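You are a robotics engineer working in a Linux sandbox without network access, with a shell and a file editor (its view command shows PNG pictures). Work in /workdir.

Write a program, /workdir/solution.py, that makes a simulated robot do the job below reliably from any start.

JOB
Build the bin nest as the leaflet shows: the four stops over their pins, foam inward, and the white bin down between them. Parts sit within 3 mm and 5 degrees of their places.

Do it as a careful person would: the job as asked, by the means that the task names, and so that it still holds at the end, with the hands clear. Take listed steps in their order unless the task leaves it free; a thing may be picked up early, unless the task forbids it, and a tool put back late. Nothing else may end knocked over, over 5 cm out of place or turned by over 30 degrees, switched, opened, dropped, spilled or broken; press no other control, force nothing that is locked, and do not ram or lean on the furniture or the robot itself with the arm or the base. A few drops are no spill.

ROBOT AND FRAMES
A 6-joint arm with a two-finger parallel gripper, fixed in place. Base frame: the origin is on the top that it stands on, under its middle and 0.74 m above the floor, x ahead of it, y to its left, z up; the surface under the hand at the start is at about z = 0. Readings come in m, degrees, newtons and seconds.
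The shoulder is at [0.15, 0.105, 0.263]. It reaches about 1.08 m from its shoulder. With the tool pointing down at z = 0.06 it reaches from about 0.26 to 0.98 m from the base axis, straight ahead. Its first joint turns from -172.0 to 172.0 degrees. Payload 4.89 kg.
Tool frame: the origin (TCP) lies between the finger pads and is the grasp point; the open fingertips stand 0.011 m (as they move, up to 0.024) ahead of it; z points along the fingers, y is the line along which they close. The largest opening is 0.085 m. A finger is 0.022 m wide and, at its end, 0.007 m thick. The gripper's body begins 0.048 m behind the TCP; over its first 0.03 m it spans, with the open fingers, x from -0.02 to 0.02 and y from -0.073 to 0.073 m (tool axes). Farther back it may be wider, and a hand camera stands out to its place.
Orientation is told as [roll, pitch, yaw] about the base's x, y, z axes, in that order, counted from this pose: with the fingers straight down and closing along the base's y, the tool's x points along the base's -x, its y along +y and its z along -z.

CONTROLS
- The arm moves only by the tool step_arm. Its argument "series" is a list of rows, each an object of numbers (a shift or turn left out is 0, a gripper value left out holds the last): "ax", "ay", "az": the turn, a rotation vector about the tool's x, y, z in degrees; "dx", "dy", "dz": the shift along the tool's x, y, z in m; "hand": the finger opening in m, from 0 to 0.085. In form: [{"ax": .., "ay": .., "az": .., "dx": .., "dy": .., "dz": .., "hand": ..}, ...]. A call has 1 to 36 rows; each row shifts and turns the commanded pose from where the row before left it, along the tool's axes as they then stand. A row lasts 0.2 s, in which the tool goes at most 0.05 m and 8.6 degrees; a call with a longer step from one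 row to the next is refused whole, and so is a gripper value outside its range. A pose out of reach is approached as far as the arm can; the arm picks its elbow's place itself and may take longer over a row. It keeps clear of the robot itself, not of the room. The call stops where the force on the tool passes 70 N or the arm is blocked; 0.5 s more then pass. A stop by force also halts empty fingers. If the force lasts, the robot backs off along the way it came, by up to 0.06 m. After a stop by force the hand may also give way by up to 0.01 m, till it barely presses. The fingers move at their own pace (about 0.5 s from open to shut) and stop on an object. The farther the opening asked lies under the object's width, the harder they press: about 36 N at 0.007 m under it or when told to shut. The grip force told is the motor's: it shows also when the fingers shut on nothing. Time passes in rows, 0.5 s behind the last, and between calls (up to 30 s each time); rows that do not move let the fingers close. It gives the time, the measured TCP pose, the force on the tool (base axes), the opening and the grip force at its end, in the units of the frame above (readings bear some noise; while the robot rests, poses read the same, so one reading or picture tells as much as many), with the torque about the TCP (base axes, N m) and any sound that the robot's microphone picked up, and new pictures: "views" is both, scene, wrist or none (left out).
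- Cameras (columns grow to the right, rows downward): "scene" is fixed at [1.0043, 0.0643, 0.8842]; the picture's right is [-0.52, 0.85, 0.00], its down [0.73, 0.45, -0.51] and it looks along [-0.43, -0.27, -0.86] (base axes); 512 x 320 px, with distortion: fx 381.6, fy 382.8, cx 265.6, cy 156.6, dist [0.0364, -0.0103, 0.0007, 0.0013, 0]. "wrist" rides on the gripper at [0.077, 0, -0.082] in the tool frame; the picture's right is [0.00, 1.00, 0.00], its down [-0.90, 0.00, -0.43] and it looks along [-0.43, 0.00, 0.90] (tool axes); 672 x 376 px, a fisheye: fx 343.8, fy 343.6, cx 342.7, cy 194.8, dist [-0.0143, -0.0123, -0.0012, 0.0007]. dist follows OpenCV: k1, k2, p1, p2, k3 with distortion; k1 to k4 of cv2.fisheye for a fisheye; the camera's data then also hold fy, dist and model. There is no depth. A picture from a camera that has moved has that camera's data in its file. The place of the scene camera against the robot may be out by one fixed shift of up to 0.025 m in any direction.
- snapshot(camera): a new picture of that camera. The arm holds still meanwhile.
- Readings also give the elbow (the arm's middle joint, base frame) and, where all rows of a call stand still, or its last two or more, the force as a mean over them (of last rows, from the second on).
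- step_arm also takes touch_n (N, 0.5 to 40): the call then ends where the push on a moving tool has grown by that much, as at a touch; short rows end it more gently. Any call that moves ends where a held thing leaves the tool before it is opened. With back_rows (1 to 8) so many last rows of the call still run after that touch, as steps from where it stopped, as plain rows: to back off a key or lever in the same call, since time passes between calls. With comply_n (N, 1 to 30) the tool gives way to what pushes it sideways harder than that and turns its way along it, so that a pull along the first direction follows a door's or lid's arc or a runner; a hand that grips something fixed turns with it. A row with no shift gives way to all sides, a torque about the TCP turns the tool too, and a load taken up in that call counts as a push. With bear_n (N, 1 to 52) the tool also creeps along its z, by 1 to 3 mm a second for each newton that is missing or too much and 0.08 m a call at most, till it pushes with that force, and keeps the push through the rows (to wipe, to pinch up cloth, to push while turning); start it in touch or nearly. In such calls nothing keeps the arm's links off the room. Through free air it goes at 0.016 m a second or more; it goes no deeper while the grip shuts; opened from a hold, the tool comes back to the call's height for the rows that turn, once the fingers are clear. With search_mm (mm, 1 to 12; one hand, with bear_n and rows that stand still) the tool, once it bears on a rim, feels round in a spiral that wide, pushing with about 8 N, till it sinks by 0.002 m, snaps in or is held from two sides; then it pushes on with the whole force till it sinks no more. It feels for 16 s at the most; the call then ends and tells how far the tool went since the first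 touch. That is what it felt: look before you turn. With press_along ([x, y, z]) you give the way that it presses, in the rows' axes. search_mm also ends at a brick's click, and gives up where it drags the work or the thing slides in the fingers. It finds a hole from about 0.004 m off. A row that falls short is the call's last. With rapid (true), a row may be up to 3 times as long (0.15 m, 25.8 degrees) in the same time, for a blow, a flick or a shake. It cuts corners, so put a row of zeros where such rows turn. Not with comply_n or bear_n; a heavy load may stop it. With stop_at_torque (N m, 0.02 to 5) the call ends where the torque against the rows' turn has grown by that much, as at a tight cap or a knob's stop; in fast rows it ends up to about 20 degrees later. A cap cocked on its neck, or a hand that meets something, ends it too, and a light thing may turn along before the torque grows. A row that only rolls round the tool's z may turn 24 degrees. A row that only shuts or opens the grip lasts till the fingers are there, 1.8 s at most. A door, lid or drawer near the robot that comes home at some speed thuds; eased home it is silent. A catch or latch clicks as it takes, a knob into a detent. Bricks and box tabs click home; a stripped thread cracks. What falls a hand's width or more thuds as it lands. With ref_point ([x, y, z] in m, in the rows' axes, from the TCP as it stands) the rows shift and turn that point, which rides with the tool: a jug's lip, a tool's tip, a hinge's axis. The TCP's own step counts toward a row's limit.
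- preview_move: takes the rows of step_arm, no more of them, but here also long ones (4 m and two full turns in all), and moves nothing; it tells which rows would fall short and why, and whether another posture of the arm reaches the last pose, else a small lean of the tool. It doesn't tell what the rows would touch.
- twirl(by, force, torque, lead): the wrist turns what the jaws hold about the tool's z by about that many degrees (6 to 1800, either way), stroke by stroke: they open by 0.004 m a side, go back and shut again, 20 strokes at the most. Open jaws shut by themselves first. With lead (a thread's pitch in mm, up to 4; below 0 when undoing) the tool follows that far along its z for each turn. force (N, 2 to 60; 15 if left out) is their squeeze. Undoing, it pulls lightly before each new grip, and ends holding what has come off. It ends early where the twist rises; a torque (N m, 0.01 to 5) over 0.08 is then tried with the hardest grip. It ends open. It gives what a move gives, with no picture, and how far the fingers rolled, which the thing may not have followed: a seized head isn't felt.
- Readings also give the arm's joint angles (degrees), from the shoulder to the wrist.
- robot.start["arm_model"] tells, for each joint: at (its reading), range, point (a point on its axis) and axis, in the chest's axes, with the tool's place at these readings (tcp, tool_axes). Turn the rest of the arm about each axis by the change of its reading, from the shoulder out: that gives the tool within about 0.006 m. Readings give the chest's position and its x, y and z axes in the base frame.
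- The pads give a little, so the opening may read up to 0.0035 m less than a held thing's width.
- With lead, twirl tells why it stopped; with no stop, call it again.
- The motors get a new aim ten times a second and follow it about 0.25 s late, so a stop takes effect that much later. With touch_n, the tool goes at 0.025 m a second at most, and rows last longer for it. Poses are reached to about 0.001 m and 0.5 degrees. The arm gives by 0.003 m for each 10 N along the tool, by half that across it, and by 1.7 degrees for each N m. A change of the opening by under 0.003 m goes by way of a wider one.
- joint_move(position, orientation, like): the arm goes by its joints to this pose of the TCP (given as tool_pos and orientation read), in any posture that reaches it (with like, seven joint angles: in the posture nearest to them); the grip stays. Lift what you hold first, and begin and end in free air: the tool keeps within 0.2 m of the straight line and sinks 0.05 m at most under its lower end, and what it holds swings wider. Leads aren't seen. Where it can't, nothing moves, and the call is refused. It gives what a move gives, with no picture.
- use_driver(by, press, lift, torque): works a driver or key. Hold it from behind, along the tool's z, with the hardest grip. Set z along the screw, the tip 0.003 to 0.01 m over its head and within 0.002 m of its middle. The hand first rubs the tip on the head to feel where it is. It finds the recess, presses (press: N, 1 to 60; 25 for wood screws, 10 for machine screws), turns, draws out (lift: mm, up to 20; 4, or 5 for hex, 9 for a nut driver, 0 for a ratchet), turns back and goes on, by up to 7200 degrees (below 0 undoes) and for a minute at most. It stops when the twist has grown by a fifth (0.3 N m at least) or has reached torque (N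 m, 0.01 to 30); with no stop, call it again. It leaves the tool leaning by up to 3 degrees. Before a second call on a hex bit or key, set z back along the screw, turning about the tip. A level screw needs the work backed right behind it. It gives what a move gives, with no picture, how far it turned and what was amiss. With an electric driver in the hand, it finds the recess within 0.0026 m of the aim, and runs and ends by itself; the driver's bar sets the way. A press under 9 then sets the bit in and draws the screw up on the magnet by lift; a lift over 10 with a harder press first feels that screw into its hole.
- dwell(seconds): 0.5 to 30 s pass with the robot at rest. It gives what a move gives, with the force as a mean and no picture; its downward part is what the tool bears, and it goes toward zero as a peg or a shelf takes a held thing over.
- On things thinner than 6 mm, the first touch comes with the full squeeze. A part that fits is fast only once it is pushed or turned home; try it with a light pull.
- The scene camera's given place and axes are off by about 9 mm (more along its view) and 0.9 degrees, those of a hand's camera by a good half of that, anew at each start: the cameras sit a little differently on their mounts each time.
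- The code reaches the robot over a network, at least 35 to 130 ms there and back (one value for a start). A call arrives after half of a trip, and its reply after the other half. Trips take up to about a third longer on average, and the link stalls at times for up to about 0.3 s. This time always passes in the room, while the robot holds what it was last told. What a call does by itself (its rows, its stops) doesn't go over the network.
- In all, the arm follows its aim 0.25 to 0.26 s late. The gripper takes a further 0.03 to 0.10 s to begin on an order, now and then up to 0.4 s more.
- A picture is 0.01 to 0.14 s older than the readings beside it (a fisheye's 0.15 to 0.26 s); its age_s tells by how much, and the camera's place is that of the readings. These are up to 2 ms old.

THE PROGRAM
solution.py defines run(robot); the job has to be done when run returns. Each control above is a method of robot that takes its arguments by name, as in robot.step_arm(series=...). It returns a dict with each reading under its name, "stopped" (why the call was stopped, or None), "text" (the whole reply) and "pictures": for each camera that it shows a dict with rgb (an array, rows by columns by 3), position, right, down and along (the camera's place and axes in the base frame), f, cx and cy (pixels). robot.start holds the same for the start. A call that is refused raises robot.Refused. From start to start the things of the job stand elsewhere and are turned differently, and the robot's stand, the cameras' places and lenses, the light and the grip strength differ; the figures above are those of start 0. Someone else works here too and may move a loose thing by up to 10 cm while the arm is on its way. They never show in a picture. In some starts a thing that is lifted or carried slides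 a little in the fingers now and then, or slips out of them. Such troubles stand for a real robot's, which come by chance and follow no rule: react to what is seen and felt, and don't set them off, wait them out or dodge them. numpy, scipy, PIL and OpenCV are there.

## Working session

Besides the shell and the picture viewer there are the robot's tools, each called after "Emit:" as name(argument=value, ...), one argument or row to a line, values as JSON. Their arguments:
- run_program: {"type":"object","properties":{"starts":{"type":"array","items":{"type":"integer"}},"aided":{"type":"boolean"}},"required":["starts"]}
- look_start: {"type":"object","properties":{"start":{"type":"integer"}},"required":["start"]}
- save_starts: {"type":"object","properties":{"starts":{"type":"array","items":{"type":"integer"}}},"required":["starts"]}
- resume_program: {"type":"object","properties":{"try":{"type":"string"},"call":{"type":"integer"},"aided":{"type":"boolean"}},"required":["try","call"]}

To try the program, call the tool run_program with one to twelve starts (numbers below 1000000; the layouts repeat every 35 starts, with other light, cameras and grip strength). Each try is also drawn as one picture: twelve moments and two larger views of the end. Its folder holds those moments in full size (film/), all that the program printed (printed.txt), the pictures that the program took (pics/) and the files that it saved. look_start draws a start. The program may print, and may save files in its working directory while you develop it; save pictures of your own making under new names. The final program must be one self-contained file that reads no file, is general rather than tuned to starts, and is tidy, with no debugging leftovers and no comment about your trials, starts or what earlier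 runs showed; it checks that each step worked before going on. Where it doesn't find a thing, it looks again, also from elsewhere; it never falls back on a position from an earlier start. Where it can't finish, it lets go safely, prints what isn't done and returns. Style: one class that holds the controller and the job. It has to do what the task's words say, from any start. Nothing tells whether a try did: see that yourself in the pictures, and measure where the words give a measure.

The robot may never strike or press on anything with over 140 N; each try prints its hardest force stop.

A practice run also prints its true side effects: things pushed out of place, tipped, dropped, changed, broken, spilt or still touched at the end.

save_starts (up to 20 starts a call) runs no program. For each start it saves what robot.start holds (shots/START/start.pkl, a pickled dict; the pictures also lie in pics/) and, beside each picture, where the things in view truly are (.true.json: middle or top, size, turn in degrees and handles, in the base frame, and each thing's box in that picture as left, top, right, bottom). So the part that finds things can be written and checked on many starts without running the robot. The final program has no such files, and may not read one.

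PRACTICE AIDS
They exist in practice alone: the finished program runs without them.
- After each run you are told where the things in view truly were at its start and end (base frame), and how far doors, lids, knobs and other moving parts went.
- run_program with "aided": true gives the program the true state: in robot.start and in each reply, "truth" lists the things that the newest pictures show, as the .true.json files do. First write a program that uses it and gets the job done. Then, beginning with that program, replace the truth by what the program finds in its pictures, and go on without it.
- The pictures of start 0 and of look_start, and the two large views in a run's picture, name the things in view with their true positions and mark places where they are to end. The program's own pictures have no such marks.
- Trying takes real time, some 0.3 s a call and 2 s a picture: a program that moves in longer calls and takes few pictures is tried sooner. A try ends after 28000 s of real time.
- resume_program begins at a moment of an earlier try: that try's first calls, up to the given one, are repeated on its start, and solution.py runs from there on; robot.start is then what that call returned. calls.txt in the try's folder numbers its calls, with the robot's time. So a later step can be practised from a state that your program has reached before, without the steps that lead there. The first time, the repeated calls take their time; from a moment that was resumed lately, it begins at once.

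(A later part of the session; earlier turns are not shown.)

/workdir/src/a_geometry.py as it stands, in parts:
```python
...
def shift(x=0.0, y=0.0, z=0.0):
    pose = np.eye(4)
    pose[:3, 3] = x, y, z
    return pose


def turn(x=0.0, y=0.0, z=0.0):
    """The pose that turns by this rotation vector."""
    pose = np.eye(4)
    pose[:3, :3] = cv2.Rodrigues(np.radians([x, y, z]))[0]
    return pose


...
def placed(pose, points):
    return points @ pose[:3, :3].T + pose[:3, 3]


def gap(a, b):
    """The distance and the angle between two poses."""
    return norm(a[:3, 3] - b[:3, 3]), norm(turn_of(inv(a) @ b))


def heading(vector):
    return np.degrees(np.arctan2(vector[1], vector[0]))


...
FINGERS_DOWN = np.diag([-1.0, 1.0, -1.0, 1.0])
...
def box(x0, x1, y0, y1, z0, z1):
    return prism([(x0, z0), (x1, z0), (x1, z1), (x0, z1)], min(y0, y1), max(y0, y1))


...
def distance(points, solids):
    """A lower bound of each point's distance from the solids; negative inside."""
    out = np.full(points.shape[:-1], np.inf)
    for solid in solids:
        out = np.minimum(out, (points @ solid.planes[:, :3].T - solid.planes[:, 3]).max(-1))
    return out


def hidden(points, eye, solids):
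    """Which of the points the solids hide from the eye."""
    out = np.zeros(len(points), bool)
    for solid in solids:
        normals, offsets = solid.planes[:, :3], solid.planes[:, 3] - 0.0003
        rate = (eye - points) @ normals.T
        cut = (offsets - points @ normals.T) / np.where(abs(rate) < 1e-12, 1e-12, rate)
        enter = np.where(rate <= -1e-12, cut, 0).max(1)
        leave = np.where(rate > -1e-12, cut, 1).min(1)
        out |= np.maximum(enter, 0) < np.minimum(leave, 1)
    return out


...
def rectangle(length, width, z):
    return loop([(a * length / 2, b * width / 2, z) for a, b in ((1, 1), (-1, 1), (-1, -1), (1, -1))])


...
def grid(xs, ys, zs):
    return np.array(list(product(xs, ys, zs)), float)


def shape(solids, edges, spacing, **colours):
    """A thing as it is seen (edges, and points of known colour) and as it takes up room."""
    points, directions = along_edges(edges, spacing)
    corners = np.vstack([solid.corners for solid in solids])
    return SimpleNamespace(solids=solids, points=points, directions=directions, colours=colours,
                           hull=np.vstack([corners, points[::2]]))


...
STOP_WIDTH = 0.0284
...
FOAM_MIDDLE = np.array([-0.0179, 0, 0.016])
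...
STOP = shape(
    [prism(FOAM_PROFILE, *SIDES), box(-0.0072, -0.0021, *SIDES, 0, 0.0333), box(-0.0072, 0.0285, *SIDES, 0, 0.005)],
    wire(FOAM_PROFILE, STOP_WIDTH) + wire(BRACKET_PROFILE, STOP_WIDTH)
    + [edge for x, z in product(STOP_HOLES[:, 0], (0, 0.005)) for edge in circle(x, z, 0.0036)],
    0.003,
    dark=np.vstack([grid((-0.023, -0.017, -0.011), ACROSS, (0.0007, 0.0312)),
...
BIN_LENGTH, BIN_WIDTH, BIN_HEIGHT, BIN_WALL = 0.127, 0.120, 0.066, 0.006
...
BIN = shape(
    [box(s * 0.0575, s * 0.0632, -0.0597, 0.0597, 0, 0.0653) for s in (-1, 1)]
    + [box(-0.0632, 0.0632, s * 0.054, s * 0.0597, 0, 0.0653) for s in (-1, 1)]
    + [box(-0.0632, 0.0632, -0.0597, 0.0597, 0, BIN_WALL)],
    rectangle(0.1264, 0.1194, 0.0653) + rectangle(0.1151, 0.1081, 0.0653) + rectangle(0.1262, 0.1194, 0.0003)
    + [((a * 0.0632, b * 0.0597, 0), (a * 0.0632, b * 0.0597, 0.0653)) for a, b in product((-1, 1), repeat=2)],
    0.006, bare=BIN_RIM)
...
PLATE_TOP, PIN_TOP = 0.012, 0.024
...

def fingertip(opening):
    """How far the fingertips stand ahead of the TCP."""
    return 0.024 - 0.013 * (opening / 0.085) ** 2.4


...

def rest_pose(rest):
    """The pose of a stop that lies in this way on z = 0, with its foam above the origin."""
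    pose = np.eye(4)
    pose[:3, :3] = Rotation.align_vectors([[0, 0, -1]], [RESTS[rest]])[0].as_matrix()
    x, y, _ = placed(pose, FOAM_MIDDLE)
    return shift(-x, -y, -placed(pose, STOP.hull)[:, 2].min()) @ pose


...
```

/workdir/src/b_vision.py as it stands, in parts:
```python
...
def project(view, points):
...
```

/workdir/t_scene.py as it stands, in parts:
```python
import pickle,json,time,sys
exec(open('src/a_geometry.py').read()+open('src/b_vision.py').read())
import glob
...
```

View /workdir/pics/m.png

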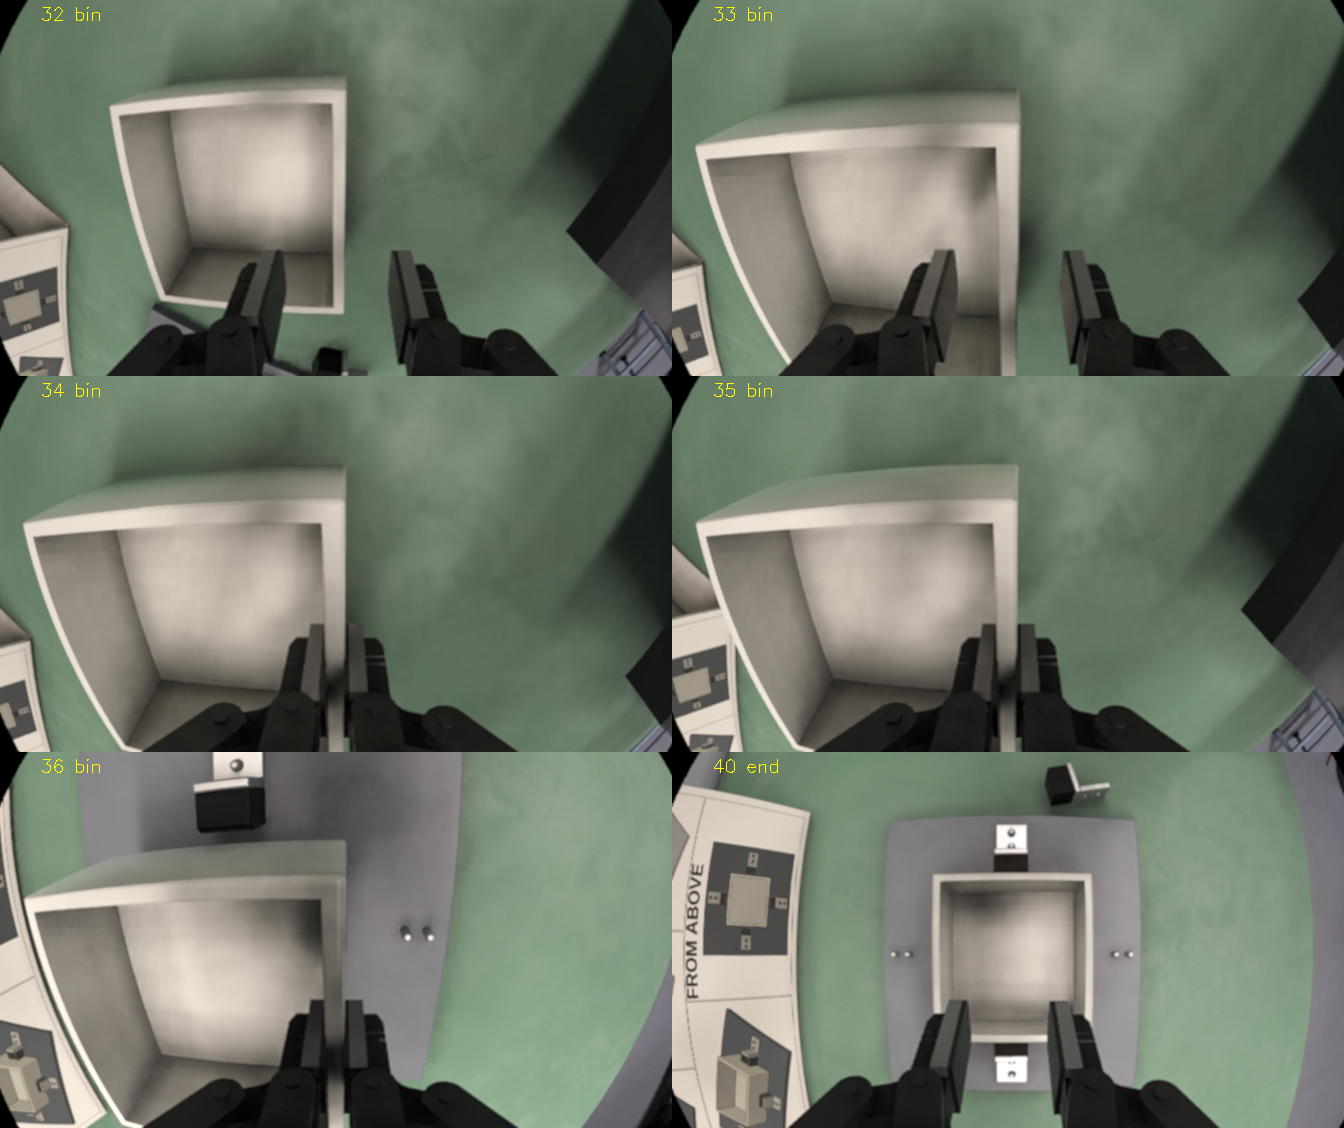

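```bash
cd /workdir; cat > m4.py <<'E'
import pickle,numpy as np,cv2,sys
ims=[]
for s in sys.argv[1:]:
    d=pickle.load(open(f'shots/{s}/start.pkl','rb'))
    a=np.ascontiguousarray(d['pictures']['scene']['rgb'][...,::-1]); b=cv2.resize(np.ascontiguousarray(d['pictures']['wrist']['rgb'][...,::-1]),(572,320))
    ims.append(cv2.putText(np.hstack([a,b]),s,(10,20),0,.7,(0,255,255),2))
cv2.imwrite('pics/m.png',np.vstack(ims))
E
python3 m4.py 27 20 18 3
```

```text
(no output)
```

View /workdir/pics/m.png

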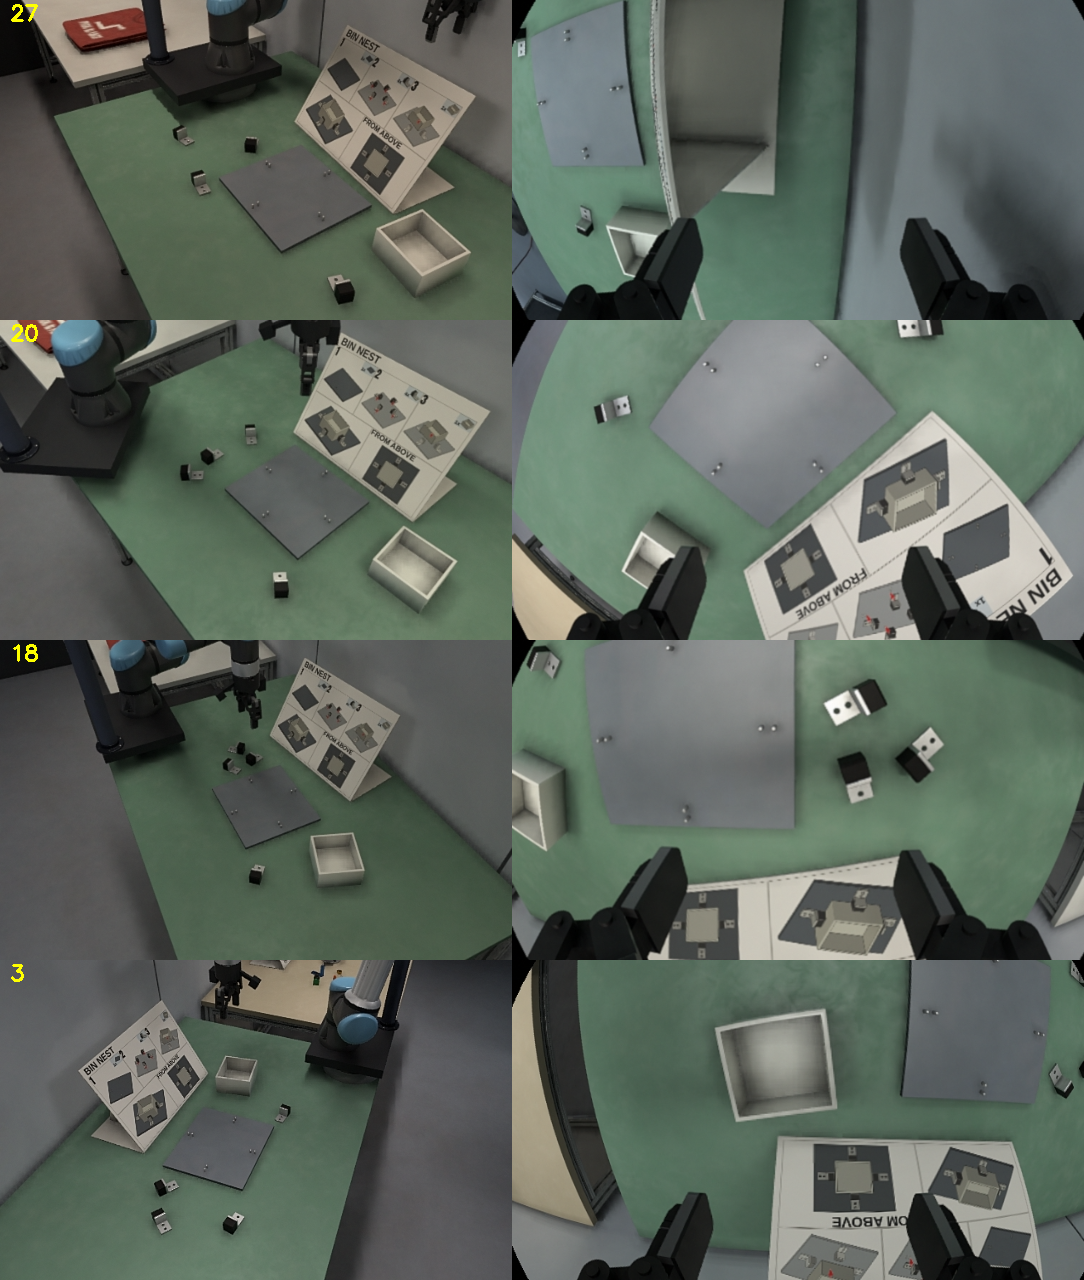

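```bash
cd /workdir; python3 - <<'E'
import re
a=open('src/a_geometry.py').read()
a=a.replace('''def hidden(points, eye, solids):''','''def swollen(solids, margin):
    return [SimpleNamespace(planes=solid.planes + [0, 0, 0, margin], corners=solid.corners) for solid in solids]


def clearance(balls, solids):
    """The least distance between these balls (x, y, z, radius) and the solids."""
    return (distance(balls[:, :3], solids) - balls[:, 3]).min()


def rise_over(balls, solids):
    """How far each set of balls has to rise to pass over the solids."""
    rise = np.zeros(balls.shape[:-1])
    for solid in solids:
        up = solid.planes[:, 2]
        slack = solid.planes[:, 3] + balls[..., 3:] - balls[..., :3] @ solid.planes[:, :3].T
        cut = slack / np.where(abs(up) < 1e-6, 1e-6, up)
        enter, leave = cut[..., up <= -1e-6].max(-1), cut[..., up > -1e-6].min(-1)
        rise = np.maximum(rise, np.where(leave > enter, leave, 0))
    return rise.max(-1)


def hidden(points, eye, solids):''')
a=a.replace('''    + [((a * 0.0632, b * 0.0597, 0),''','''    + rectangle(0.1151, 0.1081, BIN_WALL)
    + [((a * 0.0632, b * 0.0597, 0),''')
i=a.index('def fingertip(opening)'); j=a.index('def rest_pose')
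hand=a[i:j]; a=a[:i]+a[j:]
open('src/a_geometry.py','w').write(a)
E
cat > src/c_arm.py <<'E'


# ---------------------------------------------------------------- the arm and its grips

SHOULDER = np.array([0.06, 0, 0.263])
UPPER_ARM, FOREARM, SIDE_OFFSET, WRIST_LINK, HAND_LENGTH = 0.425, 0.392, 0.134, 0.1, 0.242
# The joints' limits with some room to spare: base, shoulder, elbow and the three of the wrist.
JOINT_RANGES = np.array([(-165, 165), (-90, 107), (6, 160), (-60, 268), (15, 165), (-173.5, 173.5)])
ROBOT_STAND = box(-0.22, 0.165, -0.21, 0.15, 0, 0.105)
BENCH = box(-2, 2, -2, 2, -1, 0)


def fingertip(opening):
    """How far the fingertips stand ahead of the TCP."""
    return 0.024 - 0.013 * (opening / 0.085) ** 2.4


def finger_solids(opening):
    """The fingers and their links in the tool frame, as they stand in the hand camera's view."""
    inner, tip = opening / 2, fingertip(opening)
    parts = ((0.0115, 0.008, 0.0005, -0.045), (0.009, 0.017, -0.013, -0.045), (0.02, 0.028, -0.038, -0.08),
             (0.014, 0.056, -0.046, -0.08))
    return [box(-half, half, side * (inner - 0.0005), side * (inner + out), tip + back, tip + front)
            for half, out, front, back in parts for side in (-1, 1)]


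def hand_balls(opening):
    """Balls (x, y, z, radius) in the tool frame that enclose the fingers, the hand and its camera."""
    inner, tip = opening / 2, fingertip(opening)
    both = np.array([-1, 1])
    groups = [(grid((-0.0075, 0, 0.0075), both * (inner + 0.0037), tip - np.arange(0.0035, 0.04, 0.007)), 0.0037),
              (grid((-0.004, 0.004), both * (inner + 0.010), tip - np.array([0.022, 0.032])), 0.007),
              (grid((-0.008, 0.008), both * (inner + 0.013), [tip - 0.049]), 0.012),
              (grid((0,), both * min(inner + 0.036, 0.058), (-0.045, -0.066)), 0.016),
              (grid((0,), both * 0.026, (-0.068,)), 0.022),
              (grid((0,), (0,), (-0.09, -0.115, -0.145, -0.175)), 0.042),
              (grid((0,), (0,), (-0.21, -0.245, -0.27)), 0.055),
              (grid((0.055, 0.082), both * 0.01, (-0.09,)), 0.022),
              (grid((-0.045,), (0,), (-0.085, -0.105)), 0.022)]
    return np.vstack([np.c_[centres, np.full(len(centres), radius)] for centres, radius in groups])


def placed_balls(pose, balls):
    return np.c_[placed(pose, balls[:, :3]), balls[:, 3]]


def arm_plane(position, axis):
    """For the tool at this place, pointing along this axis: the arm's own frame and its wrist link's direction."""
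    wrist = position - HAND_LENGTH * axis - SHOULDER
    swing = heading(wrist) - np.degrees(np.arcsin(min(SIDE_OFFSET / norm(wrist[:2]), 1)))
    frame = shift(*SHOULDER) @ turn(z=swing)
    link = np.cross(axis, frame[:3, 1])
    return frame, link / norm(link)


def rolled(position, axis, roll):
    """The tool pose at this place, pointing along this axis, with the last joint at this angle."""
    link = arm_plane(position, axis)[1]
    pose = shift(*position)
    pose[:3, :3] = np.c_[-link, np.cross(link, axis), axis]
    return pose @ turn(z=roll)


def posture(tool):
    """How the arm stands for a tool pose: its joints, whether they are in range, and balls around its links."""
    position, axis = tool[:3, 3], tool[:3, 2]
    frame, link = arm_plane(position, axis)
    x, _, z = placed(inv(frame), position - HAND_LENGTH * axis - WRIST_LINK * link)
    bend = np.arccos(np.clip((x * x + z * z - UPPER_ARM ** 2 - FOREARM ** 2) / (2 * UPPER_ARM * FOREARM), -1, 1))
    lean = np.arctan2(x, z) - np.arctan2(FOREARM * np.sin(bend), UPPER_ARM + FOREARM * np.cos(bend))
    joints = np.degrees([np.arctan2(frame[1, 0], frame[0, 0]), lean, bend,
                         lean + bend + np.arctan2(link[2], link @ frame[:3, 0]), np.arccos(axis @ frame[:3, 1]),
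                         np.arctan2(link @ tool[:3, 1], -link @ tool[:3, 0])])
    elbow = UPPER_ARM * np.array([np.sin(lean), 0, np.cos(lean)])
    side = np.array([0, SIDE_OFFSET, 0])
    centres = np.vstack([np.linspace(elbow / 2, elbow, 4) + side, np.linspace(elbow, (x, 0, z), 7),
                         np.linspace(side / 2, side, 2) + (x, 0, z)])
    return SimpleNamespace(bend=joints[2], roll=joints[5], balls=np.c_[placed(frame, centres), [0.06] * len(centres)],
                           in_range=((joints > JOINT_RANGES[:, 0]) & (joints < JOINT_RANGES[:, 1])).all())


def sweep(start, goal, corners=()):
    """Poses from start to goal by way of these corners, in which the last joint never passes its end stop."""
    points = np.array([start[:3, 3], *corners, goal[:3, 3]])
    lengths = np.r_[0, np.cumsum(norm(np.diff(points, axis=0), axis=1) + 1e-9)]
    first, last = posture(start).roll, posture(goal).roll
    count = int(max(lengths[-1] / 0.018, abs(last - first) / 6, norm(goal[:3, 2] - start[:3, 2]) / 0.08)) + 1
    poses = []
    for t in np.arange(count + 1) / count:
        position = np.array([np.interp(t * lengths[-1], lengths, values) for values in points.T])
        axis = (1 - t) * start[:3, 2] + t * goal[:3, 2]
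        poses.append(rolled(position, axis / norm(axis), (1 - t) * first + t * last))
    return poses, lengths[-1]


def tilt(pose):
    """The angle between a tool's fingers and straight down."""
    return np.degrees(np.arccos(np.clip(-pose[2, 2], -1, 1)))


def awkwardness(tool):
    """What speaks against a tool pose, in degrees of tilt; a camera that hangs low counts extra."""
    return tilt(tool) * (1 + tilt(tool) / 90) + 25 * max(-tool[2, 0], 0)


def grips(pinch, width, pitches, backs, cost, flip_cost):
    """The ways to close the fingers on a pinch (a pose with y across the part and z into it)."""
    return [SimpleNamespace(pose=pinch @ turn(y=pitch) @ turn(z=180 * flip) @ shift(z=-back), width=width, back=back,
                            cost=cost + flip * flip_cost + 2000 * (back - backs[0]))
            for pitch, flip, back in product(pitches, (0, 1), backs)]


ALL_ROUND = np.arange(-180, 180, 7.5)
STOP.name, STOP.middle, STOP.entry = 'stop', FOAM_MIDDLE, PIN_TOP - PLATE_TOP
STOP.grips = (
    grips(shift(-0.010, 0, 0.0155) @ turn(x=180), STOP_WIDTH, ALL_ROUND, (0.0115, 0.0165, 0.0215), 0, 30)
    + grips(shift(-0.0154, 0, 0.020) @ turn(z=90) @ turn(x=180), 0.0265, ALL_ROUND, (0.0115, 0.018), 40, 0))
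BIN.name, BIN.middle, BIN.entry = 'bin', np.array([0, 0, BIN_HEIGHT / 2]), 0.034
BIN.grips = [grip for way, across in ((0, BIN_WIDTH), (90, BIN_LENGTH), (180, BIN_WIDTH), (270, BIN_LENGTH))
             for grip in grips(turn(z=way) @ shift(0, (across - BIN_WALL) / 2, BIN_HEIGHT - 0.012) @ turn(x=180),
                               BIN_WALL, (0, -10, 10, -25, 25), (0.012,), 0, 0)]
BIN_SEATS = [shift(z=PLATE_TOP) @ turn(z=way) for way in (0, 180)]
# Ways to take a grip: (cost, spare opening, a small turn of the hand that the part follows as the fingers close).
APPROACHES = sorted(((2 * norm(nudge) + cost, spare, nudge)
                     for cost, spare in ((0, 0.026), (9, 0.013))
                     for nudge in product((0, -5, 5, -10, 10), (0,), (0, -4, 4, -8, 8)) if norm(nudge) < 11),
                    key=lambda approach: approach[0])
E
cat >> src/b_vision.py <<'E'


def calibrate(sightings, mount, plate):
    """Fits the hand camera's mount and the plate's pose to sightings (view, pin tips, their pixels).

    Gives both, and how many of the tips they explain.
    """
    def poses(change):
        return mount @ shift(*change[:3]) @ turn(*change[3:6]), plate @ shift(*change[6:8]) @ turn(z=change[8])

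    def misses(change):
        new_mount, new_plate = poses(change)
        for view, _, _ in sightings:
            view.pose = view.hand @ new_mount
        return np.vstack([project(view, placed(new_plate, tips)) - pixels for view, tips, pixels in sightings])

    spread = np.array([0.01] * 3 + [2] * 3 + [0.02, 0.02, 4])
    change = np.zeros(9)
    for loss, scale in (('soft_l1', 1), ('cauchy', 0.3)):
        change = least_squares(lambda x: np.r_[misses(x).ravel(), 0.2 * x / spread], change, x_scale=spread,
                               loss=loss, f_scale=scale).x
    return *poses(change), (norm(misses(change), axis=1) < 0.7).sum()
E
cat > c2.py <<'E'
import pickle,json,time,sys,glob
exec(''.join(open(f).read() for f in sorted(glob.glob('src/[abc]_*.py'))))
def toolpose(pos,o):
    T=shift(*pos); T[:3,:3]=Rotation.from_euler('xyz',o,degrees=True).as_matrix(); return T@FINGERS_DOWN
import re
txt=open('runs/006_start0/printed.txt').read()
for m in re.finditer(r'tool_pos: (.*)\norientation: (.*)\n(?:.*\n){4}joint angles: (.*)',txt):
    T=toolpose(eval(m[1]),eval(m[2])); p=posture(T); print(m[3],p.bend.round(1),p.roll.round(1),p.in_range,gap(rolled(T[:3,3],T[:3,2],p.roll),T))
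txt=open('runs/007_start0/printed.txt').read()
for m in re.finditer(r'snap hand -> (\[.*?\]) (\[.*?\]).* (\S+)\n',txt):
    T=toolpose(eval(m[1]),eval(m[2])); p=posture(T); print(m[2],m[3],p.bend.round(1),p.roll.round(1),p.in_range)
t=time.time()
for i in range(100): posture(T)
print((time.time()-t)*10,'ms')
E
python3 c2.py
```

```text
[-37.8, 32.4, 0.0, 119.0, 151.6, 90.0, 51.9] 119.1 51.9 True (np.float64(0.0), np.float64(7.860154757377266e-15))
[-51.0, 28.1, 0.0, 124.2, 152.3, 89.9, -50.8] 124.2 -50.9 True (np.float64(0.0), np.float64(4.191796170901356e-15))
[-38.6, 41.4, 0.0, 98.9, 140.1, 90.2, 141.4] 98.8 141.4 True (np.float64(0.0), np.float64(1.1009537201726517e-14))
[-49.4, 38.8, 0.0, 105.0, 143.8, 90.1, -139.1] 105.1 -139.1 True (np.float64(0.0), np.float64(2.658765641152635e-15))
[0.0, 0.1, 32.0] -47.1 51.6 -47.1 True
[0.1, 0.0, 121.8] -136.9 51.7 -136.8 True
[0.4, 60.0, 122.4] -148.6 115.5 -148.7 True
[-59.9, 0.0, 31.8] -58.4 115.4 -58.3 True
0.5779552459716797 ms
```

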